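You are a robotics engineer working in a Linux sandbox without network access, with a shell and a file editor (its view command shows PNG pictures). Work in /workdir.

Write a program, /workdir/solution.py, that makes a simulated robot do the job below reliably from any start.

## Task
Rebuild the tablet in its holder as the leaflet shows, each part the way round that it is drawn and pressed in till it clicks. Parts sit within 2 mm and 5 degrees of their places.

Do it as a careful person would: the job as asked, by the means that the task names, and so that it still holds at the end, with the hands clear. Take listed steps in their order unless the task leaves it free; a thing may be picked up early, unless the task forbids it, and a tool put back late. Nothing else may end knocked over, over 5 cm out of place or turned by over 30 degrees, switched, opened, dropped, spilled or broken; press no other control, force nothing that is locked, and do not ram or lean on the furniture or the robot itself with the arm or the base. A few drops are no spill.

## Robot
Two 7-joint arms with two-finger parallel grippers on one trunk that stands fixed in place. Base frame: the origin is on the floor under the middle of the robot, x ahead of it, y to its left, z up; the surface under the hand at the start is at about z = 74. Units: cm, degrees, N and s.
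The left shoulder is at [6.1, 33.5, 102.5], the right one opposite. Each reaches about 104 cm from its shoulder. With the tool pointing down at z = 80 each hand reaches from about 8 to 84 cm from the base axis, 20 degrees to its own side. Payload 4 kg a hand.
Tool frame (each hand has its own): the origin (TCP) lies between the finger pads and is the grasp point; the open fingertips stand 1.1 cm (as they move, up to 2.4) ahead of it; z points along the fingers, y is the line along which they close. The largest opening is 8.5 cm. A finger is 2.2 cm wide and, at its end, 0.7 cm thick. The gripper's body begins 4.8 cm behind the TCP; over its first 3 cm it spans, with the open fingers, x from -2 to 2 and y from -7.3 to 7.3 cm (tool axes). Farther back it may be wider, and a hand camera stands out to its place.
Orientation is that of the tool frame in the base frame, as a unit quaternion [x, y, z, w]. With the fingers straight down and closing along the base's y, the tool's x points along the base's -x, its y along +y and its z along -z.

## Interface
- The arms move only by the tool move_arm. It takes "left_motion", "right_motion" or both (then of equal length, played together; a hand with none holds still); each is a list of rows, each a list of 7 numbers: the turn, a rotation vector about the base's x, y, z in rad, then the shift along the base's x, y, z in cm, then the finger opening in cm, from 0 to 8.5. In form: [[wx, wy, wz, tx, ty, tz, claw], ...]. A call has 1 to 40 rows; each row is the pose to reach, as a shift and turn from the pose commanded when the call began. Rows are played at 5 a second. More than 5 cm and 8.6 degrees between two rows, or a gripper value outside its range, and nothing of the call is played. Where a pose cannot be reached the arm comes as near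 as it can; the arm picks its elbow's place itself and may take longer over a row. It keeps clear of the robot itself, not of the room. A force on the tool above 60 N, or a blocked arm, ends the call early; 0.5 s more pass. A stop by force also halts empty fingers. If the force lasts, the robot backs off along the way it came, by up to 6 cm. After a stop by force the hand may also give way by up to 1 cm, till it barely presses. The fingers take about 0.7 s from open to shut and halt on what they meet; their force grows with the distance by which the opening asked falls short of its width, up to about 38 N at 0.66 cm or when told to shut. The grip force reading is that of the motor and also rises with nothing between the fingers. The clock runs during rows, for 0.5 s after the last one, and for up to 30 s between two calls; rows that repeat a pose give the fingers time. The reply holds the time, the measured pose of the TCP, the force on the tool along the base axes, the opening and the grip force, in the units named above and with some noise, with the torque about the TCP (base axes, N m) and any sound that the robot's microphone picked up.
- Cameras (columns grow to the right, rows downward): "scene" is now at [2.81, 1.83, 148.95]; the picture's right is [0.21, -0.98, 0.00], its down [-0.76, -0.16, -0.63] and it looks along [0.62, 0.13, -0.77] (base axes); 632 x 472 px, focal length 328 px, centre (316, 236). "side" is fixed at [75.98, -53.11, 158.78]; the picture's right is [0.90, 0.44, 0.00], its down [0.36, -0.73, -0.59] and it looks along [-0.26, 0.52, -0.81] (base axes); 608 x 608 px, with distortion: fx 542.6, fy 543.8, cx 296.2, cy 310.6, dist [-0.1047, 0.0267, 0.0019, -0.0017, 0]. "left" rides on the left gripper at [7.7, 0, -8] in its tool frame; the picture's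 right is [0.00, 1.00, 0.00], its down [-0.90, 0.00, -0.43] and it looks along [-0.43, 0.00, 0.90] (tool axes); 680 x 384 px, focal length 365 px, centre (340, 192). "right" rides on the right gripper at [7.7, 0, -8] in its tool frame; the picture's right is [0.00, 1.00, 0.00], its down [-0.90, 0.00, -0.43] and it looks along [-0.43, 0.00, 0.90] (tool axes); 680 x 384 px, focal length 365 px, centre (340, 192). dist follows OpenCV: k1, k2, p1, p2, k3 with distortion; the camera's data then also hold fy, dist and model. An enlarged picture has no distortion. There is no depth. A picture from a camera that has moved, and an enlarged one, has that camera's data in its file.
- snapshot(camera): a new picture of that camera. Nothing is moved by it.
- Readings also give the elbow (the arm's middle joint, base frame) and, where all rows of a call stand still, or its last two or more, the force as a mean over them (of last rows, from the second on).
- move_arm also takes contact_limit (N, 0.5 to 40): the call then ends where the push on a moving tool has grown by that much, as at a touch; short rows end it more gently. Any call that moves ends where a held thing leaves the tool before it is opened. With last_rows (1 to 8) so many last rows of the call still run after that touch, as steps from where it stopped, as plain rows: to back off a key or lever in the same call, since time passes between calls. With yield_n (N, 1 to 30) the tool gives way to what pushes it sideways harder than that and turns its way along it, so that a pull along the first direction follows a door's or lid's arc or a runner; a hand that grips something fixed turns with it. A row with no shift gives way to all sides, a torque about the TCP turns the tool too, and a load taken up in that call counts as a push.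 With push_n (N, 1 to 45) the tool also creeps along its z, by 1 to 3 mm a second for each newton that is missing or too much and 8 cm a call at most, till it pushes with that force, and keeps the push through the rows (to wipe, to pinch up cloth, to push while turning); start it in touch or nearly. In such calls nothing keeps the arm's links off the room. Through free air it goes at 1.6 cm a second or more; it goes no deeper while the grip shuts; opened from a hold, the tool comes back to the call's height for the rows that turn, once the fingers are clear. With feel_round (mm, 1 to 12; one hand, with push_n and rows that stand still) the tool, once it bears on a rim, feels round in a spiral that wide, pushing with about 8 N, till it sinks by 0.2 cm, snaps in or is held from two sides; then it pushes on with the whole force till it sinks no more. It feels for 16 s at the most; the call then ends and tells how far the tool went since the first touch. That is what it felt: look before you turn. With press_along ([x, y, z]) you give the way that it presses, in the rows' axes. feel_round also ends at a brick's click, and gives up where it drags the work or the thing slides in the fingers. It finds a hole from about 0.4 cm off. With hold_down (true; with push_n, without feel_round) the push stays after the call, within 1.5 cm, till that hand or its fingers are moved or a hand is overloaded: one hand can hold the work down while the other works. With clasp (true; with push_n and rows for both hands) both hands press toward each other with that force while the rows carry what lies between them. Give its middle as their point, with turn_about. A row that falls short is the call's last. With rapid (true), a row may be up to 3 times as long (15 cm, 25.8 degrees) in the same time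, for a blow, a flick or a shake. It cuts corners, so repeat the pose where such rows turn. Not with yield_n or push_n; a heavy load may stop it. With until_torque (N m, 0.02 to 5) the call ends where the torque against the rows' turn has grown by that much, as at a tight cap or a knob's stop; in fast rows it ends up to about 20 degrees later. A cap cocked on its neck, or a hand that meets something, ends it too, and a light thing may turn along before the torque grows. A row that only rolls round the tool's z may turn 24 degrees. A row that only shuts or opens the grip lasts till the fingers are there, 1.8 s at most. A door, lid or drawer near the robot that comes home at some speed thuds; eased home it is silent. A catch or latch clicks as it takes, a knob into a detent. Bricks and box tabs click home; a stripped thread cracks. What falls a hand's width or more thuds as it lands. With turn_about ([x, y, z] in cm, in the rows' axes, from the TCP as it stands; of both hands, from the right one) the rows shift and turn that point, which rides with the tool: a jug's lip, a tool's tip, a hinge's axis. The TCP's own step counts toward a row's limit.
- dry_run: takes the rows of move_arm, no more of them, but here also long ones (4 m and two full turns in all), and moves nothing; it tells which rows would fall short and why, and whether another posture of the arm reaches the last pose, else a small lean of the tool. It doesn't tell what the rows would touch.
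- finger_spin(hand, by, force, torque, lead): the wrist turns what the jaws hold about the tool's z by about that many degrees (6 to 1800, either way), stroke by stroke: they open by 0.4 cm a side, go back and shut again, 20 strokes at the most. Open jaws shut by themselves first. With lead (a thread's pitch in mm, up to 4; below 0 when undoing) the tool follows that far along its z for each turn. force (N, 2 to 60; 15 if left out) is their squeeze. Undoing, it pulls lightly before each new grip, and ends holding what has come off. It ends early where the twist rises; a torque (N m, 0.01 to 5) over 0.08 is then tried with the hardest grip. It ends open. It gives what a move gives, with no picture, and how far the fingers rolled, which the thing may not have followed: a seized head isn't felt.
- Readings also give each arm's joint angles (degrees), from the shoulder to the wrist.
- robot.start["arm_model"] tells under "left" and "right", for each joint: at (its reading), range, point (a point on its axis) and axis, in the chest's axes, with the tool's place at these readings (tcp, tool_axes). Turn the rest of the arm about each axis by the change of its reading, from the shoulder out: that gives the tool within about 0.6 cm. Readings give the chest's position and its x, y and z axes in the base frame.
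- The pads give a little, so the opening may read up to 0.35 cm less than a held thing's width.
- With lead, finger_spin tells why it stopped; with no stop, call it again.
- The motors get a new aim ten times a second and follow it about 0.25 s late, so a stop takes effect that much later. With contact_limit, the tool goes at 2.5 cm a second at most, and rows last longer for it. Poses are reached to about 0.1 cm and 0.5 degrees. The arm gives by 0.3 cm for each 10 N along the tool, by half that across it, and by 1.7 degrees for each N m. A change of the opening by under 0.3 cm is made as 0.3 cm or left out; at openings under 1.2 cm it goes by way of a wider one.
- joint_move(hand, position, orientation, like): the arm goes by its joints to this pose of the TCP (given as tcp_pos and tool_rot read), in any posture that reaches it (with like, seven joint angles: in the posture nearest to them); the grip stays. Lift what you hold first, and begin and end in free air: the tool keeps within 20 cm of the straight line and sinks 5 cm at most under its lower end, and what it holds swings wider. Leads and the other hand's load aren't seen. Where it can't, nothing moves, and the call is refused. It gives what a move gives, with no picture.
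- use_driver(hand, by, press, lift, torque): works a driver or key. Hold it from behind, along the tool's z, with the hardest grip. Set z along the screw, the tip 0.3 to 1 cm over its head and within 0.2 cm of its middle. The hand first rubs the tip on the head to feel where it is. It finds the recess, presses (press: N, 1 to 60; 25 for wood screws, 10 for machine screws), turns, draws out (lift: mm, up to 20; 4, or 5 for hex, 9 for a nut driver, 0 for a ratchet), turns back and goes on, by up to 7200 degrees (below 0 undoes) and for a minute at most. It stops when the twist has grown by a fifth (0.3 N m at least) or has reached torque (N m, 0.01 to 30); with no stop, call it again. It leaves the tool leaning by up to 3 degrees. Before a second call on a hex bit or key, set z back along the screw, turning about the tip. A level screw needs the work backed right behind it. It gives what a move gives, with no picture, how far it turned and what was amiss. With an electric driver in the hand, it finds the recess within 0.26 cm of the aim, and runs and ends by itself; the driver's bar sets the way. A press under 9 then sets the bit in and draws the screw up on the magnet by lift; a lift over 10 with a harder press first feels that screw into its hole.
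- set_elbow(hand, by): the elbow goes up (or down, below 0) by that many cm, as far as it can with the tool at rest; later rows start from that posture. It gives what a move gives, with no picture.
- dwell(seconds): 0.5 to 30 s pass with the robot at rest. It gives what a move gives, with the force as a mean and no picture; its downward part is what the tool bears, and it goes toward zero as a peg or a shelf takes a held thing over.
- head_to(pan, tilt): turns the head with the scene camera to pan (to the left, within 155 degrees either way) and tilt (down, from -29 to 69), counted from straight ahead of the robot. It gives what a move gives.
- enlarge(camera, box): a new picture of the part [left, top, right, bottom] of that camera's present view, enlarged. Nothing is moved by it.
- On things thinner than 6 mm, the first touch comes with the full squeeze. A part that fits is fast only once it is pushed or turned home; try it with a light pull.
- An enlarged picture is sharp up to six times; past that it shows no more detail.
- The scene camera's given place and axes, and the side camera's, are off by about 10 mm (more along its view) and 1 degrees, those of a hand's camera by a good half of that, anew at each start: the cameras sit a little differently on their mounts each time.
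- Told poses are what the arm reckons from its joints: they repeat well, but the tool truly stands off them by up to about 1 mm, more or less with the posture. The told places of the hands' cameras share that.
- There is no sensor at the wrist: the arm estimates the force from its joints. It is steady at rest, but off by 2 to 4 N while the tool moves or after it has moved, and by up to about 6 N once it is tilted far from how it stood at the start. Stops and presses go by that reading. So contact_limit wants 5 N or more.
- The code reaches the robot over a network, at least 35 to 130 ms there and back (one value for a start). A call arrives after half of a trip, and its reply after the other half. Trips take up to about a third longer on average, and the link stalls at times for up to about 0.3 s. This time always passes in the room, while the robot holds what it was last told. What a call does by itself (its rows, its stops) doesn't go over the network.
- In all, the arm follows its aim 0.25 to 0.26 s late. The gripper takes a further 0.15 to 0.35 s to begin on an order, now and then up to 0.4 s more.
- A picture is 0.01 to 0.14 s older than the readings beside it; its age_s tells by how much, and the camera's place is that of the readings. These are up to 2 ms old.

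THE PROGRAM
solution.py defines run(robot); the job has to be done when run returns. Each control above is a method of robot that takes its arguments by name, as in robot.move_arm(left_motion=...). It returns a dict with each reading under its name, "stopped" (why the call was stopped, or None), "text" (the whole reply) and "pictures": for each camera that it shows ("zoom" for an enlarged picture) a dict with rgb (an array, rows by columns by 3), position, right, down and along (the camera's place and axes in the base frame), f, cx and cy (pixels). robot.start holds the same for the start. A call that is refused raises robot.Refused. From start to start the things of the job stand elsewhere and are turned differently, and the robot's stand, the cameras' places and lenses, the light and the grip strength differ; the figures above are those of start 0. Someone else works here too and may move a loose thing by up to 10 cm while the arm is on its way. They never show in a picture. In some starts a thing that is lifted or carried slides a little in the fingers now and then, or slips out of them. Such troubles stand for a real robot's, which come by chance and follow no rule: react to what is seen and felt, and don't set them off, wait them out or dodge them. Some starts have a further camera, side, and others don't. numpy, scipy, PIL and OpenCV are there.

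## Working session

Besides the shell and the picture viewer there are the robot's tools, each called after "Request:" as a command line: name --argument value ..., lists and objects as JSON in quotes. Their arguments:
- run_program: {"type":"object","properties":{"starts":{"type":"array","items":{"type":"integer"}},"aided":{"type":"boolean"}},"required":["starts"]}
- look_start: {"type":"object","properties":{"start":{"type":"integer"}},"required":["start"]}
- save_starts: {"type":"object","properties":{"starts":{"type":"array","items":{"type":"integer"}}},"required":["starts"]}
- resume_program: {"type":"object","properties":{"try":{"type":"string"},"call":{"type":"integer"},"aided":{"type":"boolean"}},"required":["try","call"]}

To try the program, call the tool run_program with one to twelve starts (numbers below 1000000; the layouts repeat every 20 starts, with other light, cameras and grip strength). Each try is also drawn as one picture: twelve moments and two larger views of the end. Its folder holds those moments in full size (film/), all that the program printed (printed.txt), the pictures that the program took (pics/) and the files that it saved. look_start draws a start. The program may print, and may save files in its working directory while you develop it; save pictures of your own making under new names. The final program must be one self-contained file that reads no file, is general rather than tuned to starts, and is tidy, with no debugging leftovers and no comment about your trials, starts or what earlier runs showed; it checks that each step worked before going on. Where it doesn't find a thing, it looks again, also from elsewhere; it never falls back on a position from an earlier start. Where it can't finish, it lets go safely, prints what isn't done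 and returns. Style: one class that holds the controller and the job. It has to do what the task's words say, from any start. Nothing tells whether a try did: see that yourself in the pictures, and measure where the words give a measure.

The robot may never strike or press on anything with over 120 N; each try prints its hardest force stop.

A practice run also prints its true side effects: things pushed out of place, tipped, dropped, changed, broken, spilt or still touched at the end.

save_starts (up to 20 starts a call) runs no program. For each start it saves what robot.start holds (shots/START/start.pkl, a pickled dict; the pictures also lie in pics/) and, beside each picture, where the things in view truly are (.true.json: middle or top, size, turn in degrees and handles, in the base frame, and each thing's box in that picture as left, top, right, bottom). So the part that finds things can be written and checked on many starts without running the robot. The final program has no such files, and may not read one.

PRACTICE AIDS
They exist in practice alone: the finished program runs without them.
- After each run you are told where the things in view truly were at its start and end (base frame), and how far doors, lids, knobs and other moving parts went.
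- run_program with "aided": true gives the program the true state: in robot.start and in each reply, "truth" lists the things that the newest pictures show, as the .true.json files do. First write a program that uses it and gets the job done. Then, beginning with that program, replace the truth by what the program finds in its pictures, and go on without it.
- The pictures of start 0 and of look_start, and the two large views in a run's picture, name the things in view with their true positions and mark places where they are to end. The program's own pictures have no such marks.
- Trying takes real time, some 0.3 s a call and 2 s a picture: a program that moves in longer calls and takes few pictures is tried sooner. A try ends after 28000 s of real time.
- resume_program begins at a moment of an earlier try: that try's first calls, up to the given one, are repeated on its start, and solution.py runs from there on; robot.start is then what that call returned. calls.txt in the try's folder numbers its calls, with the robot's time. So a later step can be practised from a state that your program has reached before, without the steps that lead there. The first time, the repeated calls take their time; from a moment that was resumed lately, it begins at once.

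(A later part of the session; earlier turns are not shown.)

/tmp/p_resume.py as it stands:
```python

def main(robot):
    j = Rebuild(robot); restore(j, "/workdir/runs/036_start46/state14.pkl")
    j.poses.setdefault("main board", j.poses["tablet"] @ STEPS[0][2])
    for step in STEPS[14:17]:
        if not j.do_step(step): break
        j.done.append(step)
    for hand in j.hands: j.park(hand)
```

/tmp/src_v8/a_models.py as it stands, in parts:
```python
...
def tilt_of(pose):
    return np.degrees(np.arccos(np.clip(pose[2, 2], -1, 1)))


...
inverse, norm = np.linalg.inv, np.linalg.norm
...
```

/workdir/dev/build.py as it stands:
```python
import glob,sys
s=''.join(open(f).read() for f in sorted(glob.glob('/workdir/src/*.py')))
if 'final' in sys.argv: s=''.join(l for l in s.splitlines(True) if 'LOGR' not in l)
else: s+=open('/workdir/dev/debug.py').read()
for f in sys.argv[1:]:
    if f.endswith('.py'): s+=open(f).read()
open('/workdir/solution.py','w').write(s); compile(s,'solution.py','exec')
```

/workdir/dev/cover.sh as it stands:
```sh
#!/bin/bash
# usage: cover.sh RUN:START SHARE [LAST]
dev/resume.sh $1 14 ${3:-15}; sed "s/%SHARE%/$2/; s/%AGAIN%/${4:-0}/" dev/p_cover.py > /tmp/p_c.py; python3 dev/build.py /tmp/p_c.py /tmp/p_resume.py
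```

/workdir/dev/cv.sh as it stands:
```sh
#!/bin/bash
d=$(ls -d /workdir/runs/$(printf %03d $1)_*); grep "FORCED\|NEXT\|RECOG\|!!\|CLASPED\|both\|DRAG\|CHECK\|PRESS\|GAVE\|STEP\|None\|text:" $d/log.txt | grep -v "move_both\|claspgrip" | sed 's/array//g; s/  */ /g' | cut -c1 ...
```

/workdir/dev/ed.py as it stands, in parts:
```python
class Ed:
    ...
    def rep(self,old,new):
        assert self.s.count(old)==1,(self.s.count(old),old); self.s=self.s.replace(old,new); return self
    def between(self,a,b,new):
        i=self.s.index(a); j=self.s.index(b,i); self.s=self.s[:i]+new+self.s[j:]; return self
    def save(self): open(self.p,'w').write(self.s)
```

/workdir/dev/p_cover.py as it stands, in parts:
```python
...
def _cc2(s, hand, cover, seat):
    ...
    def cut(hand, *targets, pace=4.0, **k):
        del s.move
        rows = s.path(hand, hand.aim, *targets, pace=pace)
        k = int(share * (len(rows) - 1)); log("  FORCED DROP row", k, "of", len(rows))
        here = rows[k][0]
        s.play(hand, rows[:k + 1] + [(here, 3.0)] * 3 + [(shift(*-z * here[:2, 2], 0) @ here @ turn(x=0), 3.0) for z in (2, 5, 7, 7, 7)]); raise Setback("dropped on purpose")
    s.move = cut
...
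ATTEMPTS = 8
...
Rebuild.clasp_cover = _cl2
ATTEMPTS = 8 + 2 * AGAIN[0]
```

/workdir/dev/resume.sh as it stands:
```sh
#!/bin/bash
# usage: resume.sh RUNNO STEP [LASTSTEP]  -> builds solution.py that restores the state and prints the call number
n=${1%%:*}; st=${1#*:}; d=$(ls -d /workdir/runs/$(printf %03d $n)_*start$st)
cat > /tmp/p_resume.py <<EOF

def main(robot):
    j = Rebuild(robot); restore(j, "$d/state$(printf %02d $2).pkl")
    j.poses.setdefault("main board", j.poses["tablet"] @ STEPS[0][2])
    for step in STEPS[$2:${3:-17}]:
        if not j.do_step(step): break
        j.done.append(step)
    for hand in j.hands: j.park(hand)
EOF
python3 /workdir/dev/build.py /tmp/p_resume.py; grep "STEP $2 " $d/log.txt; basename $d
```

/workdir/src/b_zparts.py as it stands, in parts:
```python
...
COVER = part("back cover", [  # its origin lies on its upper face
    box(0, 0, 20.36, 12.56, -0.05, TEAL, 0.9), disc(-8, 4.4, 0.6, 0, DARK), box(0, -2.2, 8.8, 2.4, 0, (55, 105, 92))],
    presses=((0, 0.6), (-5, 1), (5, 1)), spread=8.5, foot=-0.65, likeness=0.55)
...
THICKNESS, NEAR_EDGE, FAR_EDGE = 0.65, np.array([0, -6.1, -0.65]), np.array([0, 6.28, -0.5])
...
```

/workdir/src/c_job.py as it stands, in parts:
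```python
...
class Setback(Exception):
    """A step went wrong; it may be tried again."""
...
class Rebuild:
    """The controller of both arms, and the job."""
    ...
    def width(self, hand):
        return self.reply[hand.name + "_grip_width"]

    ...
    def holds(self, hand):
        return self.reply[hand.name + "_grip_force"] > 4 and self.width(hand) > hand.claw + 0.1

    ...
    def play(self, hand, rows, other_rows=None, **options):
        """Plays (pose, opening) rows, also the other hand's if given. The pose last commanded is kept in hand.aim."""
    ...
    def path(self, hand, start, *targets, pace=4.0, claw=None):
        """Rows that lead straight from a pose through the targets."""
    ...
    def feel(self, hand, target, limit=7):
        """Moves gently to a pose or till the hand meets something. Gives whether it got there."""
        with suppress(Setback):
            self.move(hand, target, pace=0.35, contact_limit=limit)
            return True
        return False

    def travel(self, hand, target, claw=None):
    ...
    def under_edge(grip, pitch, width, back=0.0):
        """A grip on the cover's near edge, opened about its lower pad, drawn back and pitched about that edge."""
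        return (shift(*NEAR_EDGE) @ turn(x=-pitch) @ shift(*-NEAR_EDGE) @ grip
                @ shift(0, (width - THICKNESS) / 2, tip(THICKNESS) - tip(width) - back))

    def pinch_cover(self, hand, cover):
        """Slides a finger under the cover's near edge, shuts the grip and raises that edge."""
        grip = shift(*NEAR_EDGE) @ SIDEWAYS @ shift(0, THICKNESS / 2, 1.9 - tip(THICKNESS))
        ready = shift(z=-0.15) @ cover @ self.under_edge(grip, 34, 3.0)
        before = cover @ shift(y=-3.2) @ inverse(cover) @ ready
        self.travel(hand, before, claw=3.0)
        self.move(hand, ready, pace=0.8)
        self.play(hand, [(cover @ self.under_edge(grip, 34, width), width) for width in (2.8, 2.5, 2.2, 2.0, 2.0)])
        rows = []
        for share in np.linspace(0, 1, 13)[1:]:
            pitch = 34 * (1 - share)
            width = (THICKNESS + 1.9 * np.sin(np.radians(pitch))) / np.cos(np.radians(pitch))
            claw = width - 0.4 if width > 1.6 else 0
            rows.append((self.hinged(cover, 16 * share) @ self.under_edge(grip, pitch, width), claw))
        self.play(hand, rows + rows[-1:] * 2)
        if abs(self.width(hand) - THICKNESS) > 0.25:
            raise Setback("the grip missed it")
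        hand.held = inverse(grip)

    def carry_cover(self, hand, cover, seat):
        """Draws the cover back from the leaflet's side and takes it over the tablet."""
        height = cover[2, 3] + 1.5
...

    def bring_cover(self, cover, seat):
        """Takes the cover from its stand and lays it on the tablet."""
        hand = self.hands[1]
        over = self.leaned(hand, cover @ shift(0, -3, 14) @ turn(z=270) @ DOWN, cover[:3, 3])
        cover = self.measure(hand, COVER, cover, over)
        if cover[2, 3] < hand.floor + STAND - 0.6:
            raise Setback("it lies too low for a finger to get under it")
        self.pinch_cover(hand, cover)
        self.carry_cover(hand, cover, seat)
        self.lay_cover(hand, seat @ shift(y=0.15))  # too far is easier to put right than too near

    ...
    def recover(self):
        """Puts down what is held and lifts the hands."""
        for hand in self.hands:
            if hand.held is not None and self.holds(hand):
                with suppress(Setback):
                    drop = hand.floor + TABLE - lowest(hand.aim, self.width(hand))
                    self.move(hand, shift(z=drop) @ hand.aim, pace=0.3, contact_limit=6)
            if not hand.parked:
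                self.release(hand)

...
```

```bash
cd /workdir && grep -A7 "FORCED DROP" runs/050_start46/log.txt | cut -c1-170; ls runs/050_start46/film; grep -n "joint_move" runs/050_start46/calls.txt | awk '$2>985 && $2<1060'; sed -n '720,742p' runs/050_start46/calls.txt | tr '\n' ';'
```

```text
1026.3   FORCED DROP row 7 of 36
1030.7       ['cut'] r err [ 0.05  0.03 -0.  ] F [ 0.5 -0.7  0.2] w 3.0 0.1 q [ 65  74  38  87  80  37 -64]
1030.7   !! fit_part dropped on purpose
1032.0       ['release'] r err [ 0.06  0.02 -0.  ] F [ 0.7 -0.9  0. ] w 3.28 0.2 q [ 65  74  38  87  80  37 -64]
1033.4       ['lift'] r err [ 0.03 -0.02  0.05] F [ 1.  -0.1 -1. ] w 3.28 0.2 q [ 66  68  39  89  80  37 -60]
1039.8       ['park'] r err [0.12 0.15 0.07] F [-0.1 -0.1  0.7] w 3.28 0.1 q [  4  50 -68 145 100 117 -74]
1053.0       ['view_from_above'] r err [-0.03  0.    0.01] F [ 0.5 -0.7  0.4] w 8.52 0.0 q [ 16  53 -18  28  16  74 -24]
1053.0   changes [(352.7, [94.5, -12.5]), (184.0, [68.8, -10.6]), (0.3, [71.7, 1.5])]
00_989s.png
01_1105s.png
02_1167s.png
03_1298s.png
04_1441s.png
05_1517s.png
06_1682s.png
07_1772s.png
08_1964s.png
09_2178s.png
10_2295s.png
11_2429s.png
719:719 997.1 s joint_move
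723:723 1008.5 s joint_move
738:738 1049.2 s joint_move
720 1000.6 s move_arm;721 1000.7 s snapshot;722 1002.0 s enlarge;723 1008.5 s joint_move;724 1012.3 s move_arm;725 1012.4 s snapshot;726 1014.1 s move_arm;727 1014.2 s enlarge;728 1015.5 s move_arm;729 1015.5 s enlarge;730 1019.5 s move_arm;731 1021.0 s move_arm;732 1022.9 s move_arm;733 1026.3 s move_arm;734 1030.7 s move_arm;735 1032.0 s move_arm;736 1033.4 s move_arm;737 1039.8 s move_arm;738 1049.2 s joint_move;739 1053.0 s move_arm;740 1053.0 s snapshot;741 1055.5 s move_arm;742 1055.6 s enlarge;
```

```bash
cd /workdir && cat > /tmp/e5.py <<'EOF'
import sys; sys.path.insert(0,'/workdir/dev')
from ed import Ed
e=Ed('/workdir/src/c_job.py')
e.rep('''        if abs(self.width(hand) - THICKNESS) > 0.25:
            raise Setback("the grip missed it")
        hand.held = inverse(grip)
''','''        hand.held = inverse(grip)
        if abs(self.width(hand) - THICKNESS) > 0.25:
            raise Setback("the grip missed it")
''')
e.rep('''    def bring_cover(self, cover, seat):''','''    def shed_cover(self, hand):
        """Tips a hand that has a finger under the cover till the cover slides off."""
        cover, grip = hand.aim @ hand.held, inverse(hand.held)
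        pitch = max(0, 68 - tilt_of(cover))
        self.play(hand, [(cover @ self.under_edge(grip, pitch * share, width, 3 * share ** 3), width)
                         for share in np.linspace(0, 1, 20) for width in [THICKNESS + 4 * share]])

    def bring_cover(self, cover, seat):''')
e.rep('''            if hand.held is not None and self.holds(hand):
                with suppress(Setback):
                    drop''','''            with suppress(Setback):
                if hand.held is not None and abs(hand.held[1, 2]) > 0.9:  # only the cover is held by its faces
                    self.shed_cover(hand)
                elif hand.held is not None and self.holds(hand):
                    drop''')
e.save()
e=Ed('/workdir/dev/p_cover.py')
e.between("        here = rows[k][0]\n","raise Setback(\"dropped on purpose\")","        s.play(hand, rows[:k + 1]); ")
e.save()
EOF
python3 /tmp/e5.py; dev/cover.sh 36:46 0.22 17 7; sed -i 's/^ATTEMPTS = 8 + 2 \* AGAIN\[0\]/ATTEMPTS = 5 + 2 * AGAIN[0]/' dev/p_cover.py
```

```text
 988.7 STEP 14 back cover call 714
036_start46
```

Request:
resume_program --try "036_start46" --call 714 --aided true

```text
start 46: the program ran to its end; ended at 1658 s after 329 calls; force stops 0; side effects: none; picture: runs/051_start46/film.png
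truly, at the start (base frame, cm): main board middle [77.4, 39.7, 75.7], turned -81.0 degrees; large camera middle [73.0, -11.8, 75.8], turned -125.0 degrees; small camera middle [62.2, -18.2, 75.8], turned -126.0 degrees; card reader middle [63.9, -25.9, 75.7], turned -29.0 degrees; vibration motor middle [60.5, -10.5, 75.7], turned -121.0 degrees; headphone socket middle [68.2, -8.8, 75.8], turned -120.0 degrees; charging board middle [57.5, -15.2, 75.7], turned -121.0 degrees; antenna module middle [70.0, -16.5, 75.7], turned -33.0 degrees; loudspeaker middle [63.5, -5.8, 75.8], turned -122.0 degrees; loudspeaker middle [54.5, -19.9, 75.8], turned -119.0 degrees; tablet battery middle [68.2, 43.1, 75.7], turned -80.0 degrees; tablet battery middle [69.7, 33.6, 75.7], turned -80.0 degrees; wide shield middle [66.9, -21.2, 75.7], turned -32.0 degrees; small shield middle [59.2, -22.9, 75.7], turned -125.0 degrees; back cover middle [96.5, -13.6, 77.0], turned -114.0 degrees; camera window middle [65.2, -13.5, 75.7], turned -125.0 degrees
truly, at the end (base frame, cm): main board middle [74.2, 12.8, 76.2], turned -90.0 degrees; large camera middle [74.4, 20.0, 76.3], turned -89.0 degrees; card reader middle [71.9, 20.0, 76.2], turned -88.0 degrees; headphone socket middle [74.5, 3.6, 76.2], turned -90.0 degrees; charging board middle [71.6, 3.8, 76.2], turned -89.0 degrees; antenna module middle [69.1, 4.0, 76.2], turned -89.0 degrees; loudspeaker middle [66.2, 4.0, 76.3], turned -90.0 degrees; loudspeaker middle [66.2, 20.0, 76.3], turned -89.0 degrees; tablet battery middle [68.5, 8.9, 76.2], turned -90.0 degrees; tablet battery middle [68.5, 15.1, 76.2], turned -90.0 degrees; wide shield middle [74.2, 15.4, 76.3], turned -90.0 degrees; small shield middle [74.2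, 11.4, 76.3], turned -89.0 degrees; back cover middle [70.0, 12.0, 76.6], turned -90.0 degrees; camera window middle [74.4, 20.0, 77.0], turned -90.0 degrees; stand plate middle [67.8, 12.0, 77.0], turned -89.0 degrees; parts board middle [69.3, 38.4, 74.7], turned -81.0 degrees
8 lines; [] ['back cover: dropped again on purpose']
```

```bash
cd /workdir && dev/cv.sh 51 150 | grep -v " both " | head -60
```

```text
 990.5 STEP 14 back cover call 3
1026.2 FORCED DROP row 7 of 36
1028.3 !! fit_part dropped on purpose
1051.1 RECOGNISE [ 88.95 -12.72 74.28] ('UP', ([ 83.37, -13.39, 74.49, -0.06, 0.26, -114.11])) truth [([83.5, -13.6, 74.4], -114.0, 0)]
1051.1 NEXT DROP [ 69.24 7.95 77.7 0. 0. -78.7 ]
1086.1 CLASPED
1086.1 !! fit_part dropped again on purpose
1122.3 RECOGNISE [69.94 4.86 76.03] ('UP', ([ 69.11, 8.06, 77.03, 0.61, -0.18, -78.52])) truth [([69.4, 8.0, 76.8], -79.0, 1)]
1122.3 NEXT DROP [ 80.71 -12.95 77.7 0. 0. -69.96]
1148.9 CLASPED
1148.9 !! fit_part dropped again on purpose
1174.0 RECOGNISE [ 87.31 -12.75 74.28] ('UP', ([ 80.84, -12.72, 75.11, -3.26, 0.41, -70.24])) truth [([80.9, -12.9, 75.0], -71.0, 3)]
1174.0 NEXT DROP [ 69.25 3.55 77.7 -0. -0. -95.63]
1207.8 CLASPED
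1207.8 !! fit_part dropped again on purpose
1239.5 RECOGNISE [69.28 2.7 76.03] ('UP', ([ 68.96, 3.6 , 76.92, 4.91, 0.44, -94.75])) truth [([69.2, 3.6, 76.7], -96.0, 4)]
1239.5 NEXT DROP [ 69.81 4.68 77.7 0. 0. -78.51]
1262.8 CLASPED
1262.8 !! fit_part dropped again on purpose
1295.7 RECOGNISE [70.37 2.84 76.03] ('UP', ([ 69.74, 4.73, 76.92, 0.49, 2.5 , -78.24])) truth [([70.0, 4.7, 76.8], -79.0, 2)]
1295.7 NEXT DROP [ 69.48 4.78 77.7 0. 0. -79.66]
1319.0 CLASPED
1319.0 !! fit_part dropped again on purpose
1351.4 RECOGNISE [69.95 2.97 76.03] ('UP', ([ 69.36, 4.86, 77.01, 0.06, 0.61, -78.93])) truth [([69.6, 4.8, 76.8], -80.0, 1)]
1351.4 NEXT DROP [ 70.26 -12.68 77.7 0. 0. -80.03]
1376.2 CLASPED
1376.2 !! fit_part dropped again on purpose
1399.1 RECOGNISE [ 70.14 -11.97 74.28] ('UP', ([ 70.35, -12.41, 75.86, -4.71, 4.44, -80.5 ])) truth [([70.5, -12.6, 75.7], -81.0, 6)]
1399.1 NEXT DROP [ 82.55 -13.84 77.7 -0. -0. -92.7 ]
1429.7 CLASPED
1429.7 !! fit_part dropped again on purpose
1457.2 RECOGNISE [ 88.99 -12.75 74.28] ('UP', ([ 82.51, -13.74, 74.8 , -2.15, 2.7 , -92. ])) truth [([82.6, -13.9, 74.7], -92.0, 3)]
1490.8 CLASPED
1498.2 CHECK [-0.05 -0.04 -0.01 1.23] match 1.00 
1507.4 CHECK [-0.06 -0.09 -0.04 0.79] match 1.00 
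1517.4 CHECK [-0.06 -0.07 -0.07 0.36] match 0.99 
1527.5 text: ['heard: snap']
1529.1 text: ['heard: pop']
1531.4 PRESS clicks 14 of 15
1536.3 text: ['heard: snap']
1539.3 PRESS clicks 15 of 15
1541.2 CHECK [-0.06 -0.07 -0.08 0.1 ] match 1.00 
1541.2 STEP 15 white plate call 245
1574.0 CHECK [0.25 0.04 0. 0.86] match 1.00 
1586.4 CHECK [-0.07 0.02 0. 0.38] match 1.00 
1594.2 text: ['heard: snap']
1597.9 PRESS clicks 16 of 16
1599.7 CHECK [-0.06 0.04 0. 0.4 ] match 1.00 
1599.7 STEP 16 camera window call 290
1642.8 CHECK [ 0.05 -0.06 -0. -0.63] match 0.89 
1648.3 text: ['heard: snap']
1651.6 PRESS clicks 17 of 17
1652.6 CHECK [-0. -0.05 0. -0.71] match 0.85 
```

```bash
cd /workdir && cp -r src backups/src_v11a && cat >> dev/p_cover.py <<'EOF'
_sq = Rebuild.square; _STUCK = [2]
def _sq2(s, hand, thing, *a):
    r = _sq(s, hand, thing, *a)
    if thing is COVER and _STUCK[0] and s.clicks <= len(s.done):
        _STUCK[0] -= 1; s.work.stuck = True; raise Setback("called stuck on purpose")
    return r
Rebuild.square = _sq2; ATTEMPTS += 2
EOF
dev/cover.sh 39:63 0.85 17 3
```

```text
 865.5 STEP 14 back cover call 632
039_start63
```

Request:
resume_program --try "039_start63" --call 632 --aided true

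```text
start 63: the program ran to its end; ended at 1482 s after 320 calls; force stops 0; side effects: none; picture: runs/052_start63/film.png
truly, at the start (base frame, cm): main board middle [68.0, 34.2, 75.7], turned -115.0 degrees; large camera middle [71.6, -17.3, 75.8], turned -115.0 degrees; small camera middle [62.2, -25.6, 75.8], turned -115.0 degrees; card reader middle [65.3, -32.9, 75.7], turned -19.0 degrees; vibration motor middle [59.1, -18.3, 75.7], turned -110.0 degrees; headphone socket middle [66.4, -15.2, 75.8], turned -109.0 degrees; charging board middle [57.0, -23.5, 75.7], turned -110.0 degrees; antenna module middle [69.5, -22.5, 75.7], turned -23.0 degrees; loudspeaker middle [61.2, -13.1, 75.8], turned -111.0 degrees; loudspeaker middle [54.9, -28.7, 75.8], turned -109.0 degrees; tablet battery middle [62.3, 42.2, 75.7], turned -114.0 degrees; tablet battery middle [58.2, 33.6, 75.7], turned -114.0 degrees; wide shield middle [67.4, -27.7, 75.7], turned -21.0 degrees; small shield middle [60.1, -30.8, 75.7], turned -115.0 degrees; back cover middle [86.9, -15.6, 77.0], turned -90.0 degrees; camera window middle [64.3, -20.4, 75.7], turned -115.0 degrees
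truly, at the end (base frame, cm): main board middle [69.2, 7.8, 76.2], turned -90.0 degrees; large camera middle [69.4, 15.0, 76.3], turned -90.0 degrees; small camera middle [69.5, 1.0, 76.2], turned -90.0 degrees; card reader middle [66.9, 15.0, 76.2], turned -90.0 degrees; vibration motor middle [64.5, 15.0, 76.2], turned -109.0 degrees; headphone socket middle [69.5, -1.4, 76.2], turned -90.0 degrees; charging board middle [66.6, -1.2, 76.2], turned -89.0 degrees; antenna module middle [64.1, -1.0, 76.2], turned -90.0 degrees; loudspeaker middle [61.2, -1.0, 76.3], turned -90.0 degrees; loudspeaker middle [61.2, 15.0, 76.3], turned -90.0 degrees; tablet battery middle [63.5, 3.9, 76.2], turned -90.0 degrees; tablet battery middle [63.5, 10.1, 76.2], turned -90.0 degrees; wide shield middle [69.2, 10.4, 76.3], turned -89.0 degrees; small shield middle [69.2, 6.4, 76.3], turned -90.0 degrees; back cover middle [65.0, 7.0, 76.6], turned -90.0 degrees; camera window middle [69.4, 15.0, 77.0], turned -90.0 degrees
8 lines; [] ['back cover: it had to be drawn clear']
```

```bash
cd /workdir && dev/cv.sh 52 150 | head -80
```

```text
 867.2 STEP 14 back cover call 3
 901.8 FORCED DROP row 21 of 26
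 906.8 !! fit_part dropped on purpose
 928.8 RECOGNISE [64.88 -1.37 76.19] ('UP', ([ 64.35, -0.76, 76.92, 2.57, 0.59, -89.19])) truth [([64.3, -0.7, 76.6], -89.0, 3)]
 928.8 NEXT DROP [ 82.01 -16.41 77.7 0. 0. -88.32]
 953.2 both [(([-1.2, 8.3, 0.8]), ([ 0.12, 0.68, -0.02])), (([ 2.3, -8.1, -0.6]), ([ 0.05, -0.65, -0.05]))]
 958.1 both [(([-0.6, 6.6, -1. ]), ([ 0.19, 0.64, -0.23])), (([ 2.4, -7.1, -0.5]), ([ 0.04, -0.69, -0.07]))]
 961.1 both [(([-0.2, 0.8, -0.6]), ([-0.05, 0.04, -0.05])), (([ 1.7, 0.9, -1.6]), ([-0.03, -0.04, 0.03]))]
 961.1 CLASPED
 961.1 !! fit_part dropped again on purpose
 987.7 RECOGNISE [ 83.84 -16.08 74.44] ('UP', ([ 81.78, -16.75, 76.81, 14.9 , -15.85, -86.67])) truth [([81.8, -16.7, 76.5], -88.0, 20)]
 987.7 NEXT DROP [ 69.24 -13.79 77.7 0. 0. -76.41]
1013.7 both [(([-0.8, 6.9, 0. ]), ([ 0.1 , 0.64, -0.07])), (([ 1.6, -8.1, -0.3]), ([ 0.1 , -0.69, 0.02]))]
1018.3 both [(([-1.9, 6.2, -0.5]), ([ 0. , 0.61, -0.26])), (([ 1.6, -6.4, 0.5]), ([ 0.23, -0.68, 0.05]))]
1021.3 both [(([-0.3, -0.5, 0. ]), ([0.01, 0.02, 0.04])), (([ 0.4, -0.7, -0.2]), ([0.04, 0.02, 0.04]))]
1021.3 CLASPED
1021.3 !! fit_part dropped again on purpose
1046.1 RECOGNISE [ 68.54 -14.24 74.44] ('UP', ([ 69.53, -14.1 , 76.31, -3.02, 8.94, -75.91])) truth [([69.4, -14.0, 76.0], -76.0, 9)]
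1046.1 NEXT DROP [ 76.54 -17.5 77.7 -0. -0. -93.78]
1070.5 both [(([-2.4, 6.6, -1.4]), ([ 0.11, 0.64, -0.06])), (([ 3.4, -8.3, -3.1]), ([ 0.13, -0.69, 0.03]))]
1074.1 both [(([ 0.6, 7.4, -0.3]), ([ 0.18, 0.71, -0.21])), (([-0.7, -6.5, -1. ]), ([-0.01, -0.61, 0.01]))]
1077.8 both [(([0.2, 0.6, 0. ]), ([-0. , -0.01, 0.04])), (([ 1.6, 0.3, -0.8]), ([-0.06, -0.04, 0.03]))]
1077.8 CLASPED
1077.8 !! fit_part dropped again on purpose
1104.8 RECOGNISE [ 80.49 -16. 74.44] ('UP', ([ 76.68, -17.56, 76.81, 4.41, 11.2 , -92.44])) truth [([76.6, -17.5, 76.5], -93.0, 11)]
1131.1 both [(([0.3, 8.8, 0.2]), ([0.28, 0.67, 0.02])), (([ 1.5, -7.4, -0.9]), ([ 0.05, -0.64, -0.14]))]
1136.8 both [(([-1.1, 5.5, -0.8]), ([ 0.05, 0.69, -0.15])), (([ 0.8, -8.3, 0. ]), ([ 0.14, -0.63, -0.14]))]
1140.0 both [(([-0.3, -0.3, -0.7]), ([0.01, 0.07, 0. ])), (([ 2.4, 0.1, -0.5]), ([ 0.05, -0.05, -0.03]))]
1140.0 CLASPED
1146.4 CHECK [-0.03 0.07 0.06 0.21] match 0.99 
1146.4 !! fit_part called stuck on purpose
1168.9 RECOGNISE [65.32 6.84 76.19] ('UP', ([ 65.08, 7.06, 77.22, 0.96, 1.17, -89.98])) truth [([64.9, 7.0, 76.7], -90.0, 0)]
1186.1 both [(([-1.4, 1.1, 0. ]), ([ 0.03, -0.02, 0.04])), (([ 0.7, -8.2, 2.6]), ([ 0.14, -0.64, -0.03]))]
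1186.1 !! fit_part the clasp missed it
1190.4 !! play the right arm stopped: stopped in row 4 (right hand): the force on the tool changed by as much as was asked; the commanded pose now lie
1218.4 RECOGNISE [65.37 6.89 76.19] ('UP', ([ 65.1 , 7.13, 77.17, -1.11, 1.87, -89.64])) truth [([65.0, 7.1, 76.7], -89.0, 0)]
1236.0 both [(([-2.9, 7.5, 0.7]), ([ 0.06, 0.57, -0.05])), (([-1.3, -9.6, 1.2]), ([ 0.15, -0.74, -0.04]))]
1238.8 both [(([ 0.3, 9. , -0.2]), ([ 0.12, 0.67, -0. ])), (([-0.1, -8. , -1. ]), ([ 0.2 , -0.62, -0.07]))]
1241.7 both [(([-0.5, 1.1, -0.6]), ([ 0. , 0.01, -0.02])), (([ 1.5, 0.1, -0.5]), ([-0.02, 0.01, -0.01]))]
1241.7 CLASPED
1247.5 CHECK [-0.12 0.12 0.07 0.59] match 1.00 
1256.0 CHECK [-0.04 0.18 0.09 -0.17] match 1.00 
1266.4 CHECK [-0.1 0.14 0.06 -0.57] match 1.00 
1266.4 !! fit_part called stuck on purpose
1288.8 RECOGNISE [65.1 6.84 76.19] ('UP', ([ 65.17, 7.09, 77.15, 0.6 , -0.34, -90.54])) truth [([65.0, 7.1, 76.7], -91.0, 0)]
1304.8 DRAG [65.17 7.09 77.15] 0
1304.8 !! fit_part it had to be drawn clear
1327.8 RECOGNISE [65.33 6.89 76.19] ('UP', ([ 65.05, 7.16, 77.15, -0.61, 0.55, -90.04])) truth [([64.9, 7.1, 76.7], -90.0, 0)]
1345.6 both [(([-0.9, 7.7, 0.1]), ([0.04, 0.59, 0.01])), (([ -1.6, -10.1, 2.5]), ([ 0.13, -0.71, -0.03]))]
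1348.3 both [(([0. , 9.4, 0.8]), ([ 0.07, 0.66, -0. ])), (([ 0. , -9.1, 0.8]), ([ 0.18, -0.62, -0.01]))]
1351.3 both [(([-0.1, 0.4, -1.5]), ([-0.04, 0.03, 0.02])), (([ 0.2, -0.4, -1.4]), ([ 0. , -0.04, -0.04]))]
1351.3 CLASPED
1357.1 CHECK [-0.04 0.1 0.08 0.57] match 1.00 
1368.2 text: ['heard: snap']
1371.2 text: ['heard: pop']
1371.2 PRESS clicks 14 of 15
1379.9 text: ['heard: snap']
1382.8 PRESS clicks 15 of 15
1383.9 CHECK [-0.05 0.15 0.08 0.13] match 1.00 
1383.9 STEP 15 white plate call 242
1415.2 CHECK [-0.04 -0.02 0. 0.12] match 1.00 
1423.9 text: ['heard: snap']
1426.8 PRESS clicks 16 of 16
1427.7 CHECK [-0.02 -0.01 0. 0.24] match 1.00 
1427.7 STEP 16 camera window call 281
1467.8 CHECK [-0.03 -0.09 0. 0.16] match 0.89 
1473.1 text: ['heard: snap']
1475.5 PRESS clicks 17 of 17
1476.5 CHECK [0.02 0.06 0. 0.05] match 0.79 
```

```bash
cd /workdir && ls && cat dev/build.py && python3 dev/build.py final && wc -l solution.py && awk 'length>120' solution.py | wc -l && grep -n -i "LOGR\|debug\|probe\|truth" solution.py | head; diff -r src backups/src_v11a && echo same
```

```text
backups
dev
pics
runs
shots
solution.py
src
start0
import glob,sys
s=''.join(open(f).read() for f in sorted(glob.glob('/workdir/src/*.py')))
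if 'final' in sys.argv: s=''.join(l for l in s.splitlines(True) if 'LOGR' not in l)
else: s+=open('/workdir/dev/debug.py').read()
for f in sys.argv[1:]:
    if f.endswith('.py'): s+=open(f).read()
open('/workdir/solution.py','w').write(s); compile(s,'solution.py','exec')
1611 solution.py
0
same
```

```bash
cd /workdir && cp solution.py backups/solution_v11.py && diff backups/solution_v10.py backups/solution_v11.py | head -300
```

```text
453,454d452
<     if thing is COVER:
<         lies, slopes = [thing], []
459a458,465
> def locate_cover(views, place, radius):
>     """The pose and match of the back cover round a place, where it may lean on anything."""
>     levels = [search(views[:1], COVER.shapes, place + (0, 0, rise), radius)[0] for rise in (0, 1.5, 3)]
>     guess = max(levels, key=lambda entry: entry[0])[1]
>     return best_of(fit(views, COVER.edges, guess @ turn(u, v) @ turn(z=yaw), 1.5, [2, 2, 2, 10, 10, 5])
>                    for u in (-8, 0, 8) for v in (-6, 0, 6) for yaw in (0, 180))
> 
> 
543a550
> CLASP = 5.0                            # the opening of hands that carry the cover between them
570a578,583
> def row_for(aim, pose, claw):
>     """The row of move_arm that leads from the pose last commanded to another one."""
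>     return [*Rotation.from_matrix((pose @ inverse(aim))[:3, :3]).as_rotvec().tolist(),
>             *(pose[:3, 3] - aim[:3, 3]).tolist(), float(np.clip(claw, 0, 8.5))]
> 
> 
654,656c667,669
<     def play(self, hand, rows, **options):
<         """Plays (pose, opening) rows. The pose last commanded is kept in hand.aim."""
<         hand.parked = False
---
>     def play(self, hand, rows, other_rows=None, **options):
>         """Plays (pose, opening) rows, also the other hand's if given. The pose last commanded is kept in hand.aim."""
>         tracks = [(each, rows if each is hand else other_rows) for each in self.hands if each is hand or other_rows]
658,666c671,681
<             motion = [[*Rotation.from_matrix((pose @ inverse(hand.aim))[:3, :3]).as_rotvec().tolist(),
<                        *(pose[:3, 3] - hand.aim[:3, 3]).tolist(), float(np.clip(claw, 0, 8.5))]
<                       for pose, claw in rows[first:first + 40]]
<             self.reply = self.listen(self.robot.move_arm(**{hand.name + "_motion": motion}, **options))
<             hand.aim, hand.claw = rows[first:first + 40][-1]
<             miss = to_vector(inverse(hand.aim) @ self.tool(hand))
<             astray = (norm(miss[:3]) > 1 or norm(miss[3:]) > 3) and norm(self.force(hand)) < 4
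<             if self.reply["stopped"] or astray or "short" in self.reply["text"]:
<                 hand.aim = self.tool(hand)
---
>             motions = {each.name + "_motion": [row_for(each.aim, *row) for row in track[first:first + 40]]
>                        for each, track in tracks}
>             self.reply = self.listen(self.robot.move_arm(**motions, **options))
>             failed = self.reply["stopped"] or "short" in self.reply["text"]
>             for each, track in tracks:
>                 (each.aim, each.claw), each.parked = track[first:first + 40][-1], False
>                 miss = to_vector(inverse(each.aim) @ self.tool(each))
>                 failed = failed or (norm(miss[:3]) > 1 or norm(miss[3:]) > 3) and norm(self.force(each)) < 4
>             if failed:
>                 for each, _ in tracks:
>                     each.aim = self.tool(each)
976c991,994
<         heights = hand.floor + np.arange(TABLE - 0.15, 2 if thing is COVER or self.in_tablet(place, 2) else 0, 0.4)
---
>         if thing is COVER:
>             pose, match = locate_cover(views, place, radius)
>             return (thing, pose) if match > 0.7 else None
>         heights = hand.floor + np.arange(TABLE - 0.15, 2 if self.in_tablet(place, 2) else 0, 0.4)
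1402a1421
>         hand.held = inverse(grip)
1405d1423
<         hand.held = inverse(grip)
1441a1460,1466
>     def shed_cover(self, hand):
>         """Tips a hand that has a finger under the cover till the cover slides off."""
>         cover, grip = hand.aim @ hand.held, inverse(hand.held)
>         pitch = max(0, 68 - tilt_of(cover))
>         self.play(hand, [(cover @ self.under_edge(grip, pitch * share, width, 3 * share ** 3), width)
>                          for share in np.linspace(0, 1, 20) for width in [THICKNESS + 4 * share]])
> 
1443c1468
<         """Lays the cover on the tablet. Gives the hand that is nearer to it."""
---
>         """Takes the cover from its stand and lays it on the tablet."""
1452c1477,1525
<         return self.nearer_hand(seat[:3, 3])
---
> 
>     def clasp_grip(self, hand, stations):
>         """A hand's pose in the cover's frame, with its outer pad on a short side, that it reaches at all stations."""
>         edge, grips = shift(-hand.side * COVER.half[0], 0, -0.42), []
>         for roll, flip, lean in itertools.product((14, 20, 26), (90, 270), range(-40, 41, 4)):
>             grip = (edge @ turn(y=-hand.side * roll) @ shift(hand.side * CLASP / 2) @ turn(z=flip)
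>                     @ tips_at(lean, CLASP, CORNER * (lean == 0)))
>             tools = [shift(z=HOVER) @ station @ grip for station in stations]
>             if all(self.reaches(hand, tool) for tool in tools):
>                 wrists = [self.posture(hand, tool)[1] for tool in tools]
>                 grips.append((roll + max(lean, -2 * lean) + 0.1 * np.ptp([*wrists, 180]), grip))
>         return min(grips, key=lambda entry: entry[0], default=(0, None))[1]
> 
>     def move_both(self, grips, *stations):
>         """Moves the hands through stations: each a pose of the cover, and how far their pads are to be from it."""
>         steps = []
>         for (start, gap), (end, next_gap) in zip(stations, stations[1:]):
>             way = to_vector(inverse(start) @ end)
>             shares = np.linspace(0, 1, int(max(norm(way[:3]) / 2, norm(way[3:]) / 5, 4 * abs(next_gap - gap))) + 2)
>             steps += [(start @ from_vector(share * way), gap + share * (next_gap - gap)) for share in shares]
>         self.play(self.hands[0], *[[(pose @ shift(-hand.side * gap) @ grip, CLASP) for pose, gap in steps]
>                                    for hand, grip in zip(self.hands, grips)])
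> 
>     def clasp_cover(self, cover, seat):
>         """Lifts the cover between both hands from wherever it has fallen, and lays it on the tablet."""
>         height, seat = max(cover[2, 3], seat[2, 3]) + 2.5, shift(z=0.3) @ seat
>         route = cover, shift(z=1.5) @ cover, levelled(cover, height), levelled(seat, height), seat, seat
>         grips, tries = [self.clasp_grip(hand, route) for hand in self.hands], self.count_try(cover[:3, 3])
>         if tries % 3 == 2 or any(grip is None for grip in grips):
>             self.drag(cover, COVER.half, tries // 3)
>             raise Setback("it had to be drawn clear")
>         for index, hand in enumerate(self.hands):
>             beside = cover @ shift(-hand.side * 0.8) @ grips[index]
>             self.travel(hand, shift(z=HOVER) @ beside, claw=CLASP)
>             hand.held = inverse(grips[index])
>             self.move(hand, shift(z=1.2) @ beside, pace=1.5, rest=0)
>             self.feel(hand, beside)
>             short = self.tool(hand)[2, 3] - beside[2, 3]
>             if short > 0.4:
>                 raise Setback("there is no room for the fingers")
>             grips[index] = shift(z=max(0, short - 0.1)) @ grips[index]
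>         self.move_both(grips, (cover, 0.8), (cover, -0.8))
>         if min(hand.side * (hand.aim - self.tool(hand))[:3, 3] @ cover[:3, 0] for hand in self.hands) < 0.25:
>             raise Setback("the clasp missed it")
>         self.move_both(grips, *[(station, -0.8) for station in route])
>         self.move_both(grips, (seat, -0.8), (seat, 0.8), (shift(z=HOVER) @ seat, 0.8))
>         self.work.last_seen, self.work.stuck = seat[:3, 3], False
>         for hand in self.hands:
>             hand.held = None
1465c1538
<         far, angle = (8, 60) if thing is BOARD else (0.6 * thing.half.min(), 20)
---
>         far, angle = (8, 60) if thing is BOARD else (1.5, 6) if thing is COVER else (0.6 * thing.half.min(), 20)
1467c1540
<         if lie is thing and near and (thing is COVER or not self.work.stuck):
---
>         if lie is thing and near and not self.work.stuck:
1472c1545,1547
<             return self.bring_cover(pose, place), None
---
>             on_stand = norm(pose[:3, 3] - self.work.before.start) < 2.5 and tilt_of(pose) < 3
>             (self.bring_cover if on_stand else self.clasp_cover)(pose, place)
>             return self.nearer_hand(place[:3, 3]), None
1488,1489c1563,1566
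<             if hand.held is not None and self.holds(hand):
<                 with suppress(Setback):
---
>             with suppress(Setback):
>                 if hand.held is not None and abs(hand.held[1, 2]) > 0.9:  # only the cover is held by its faces
>                     self.shed_cover(hand)
>                 elif hand.held is not None and self.holds(hand):
```

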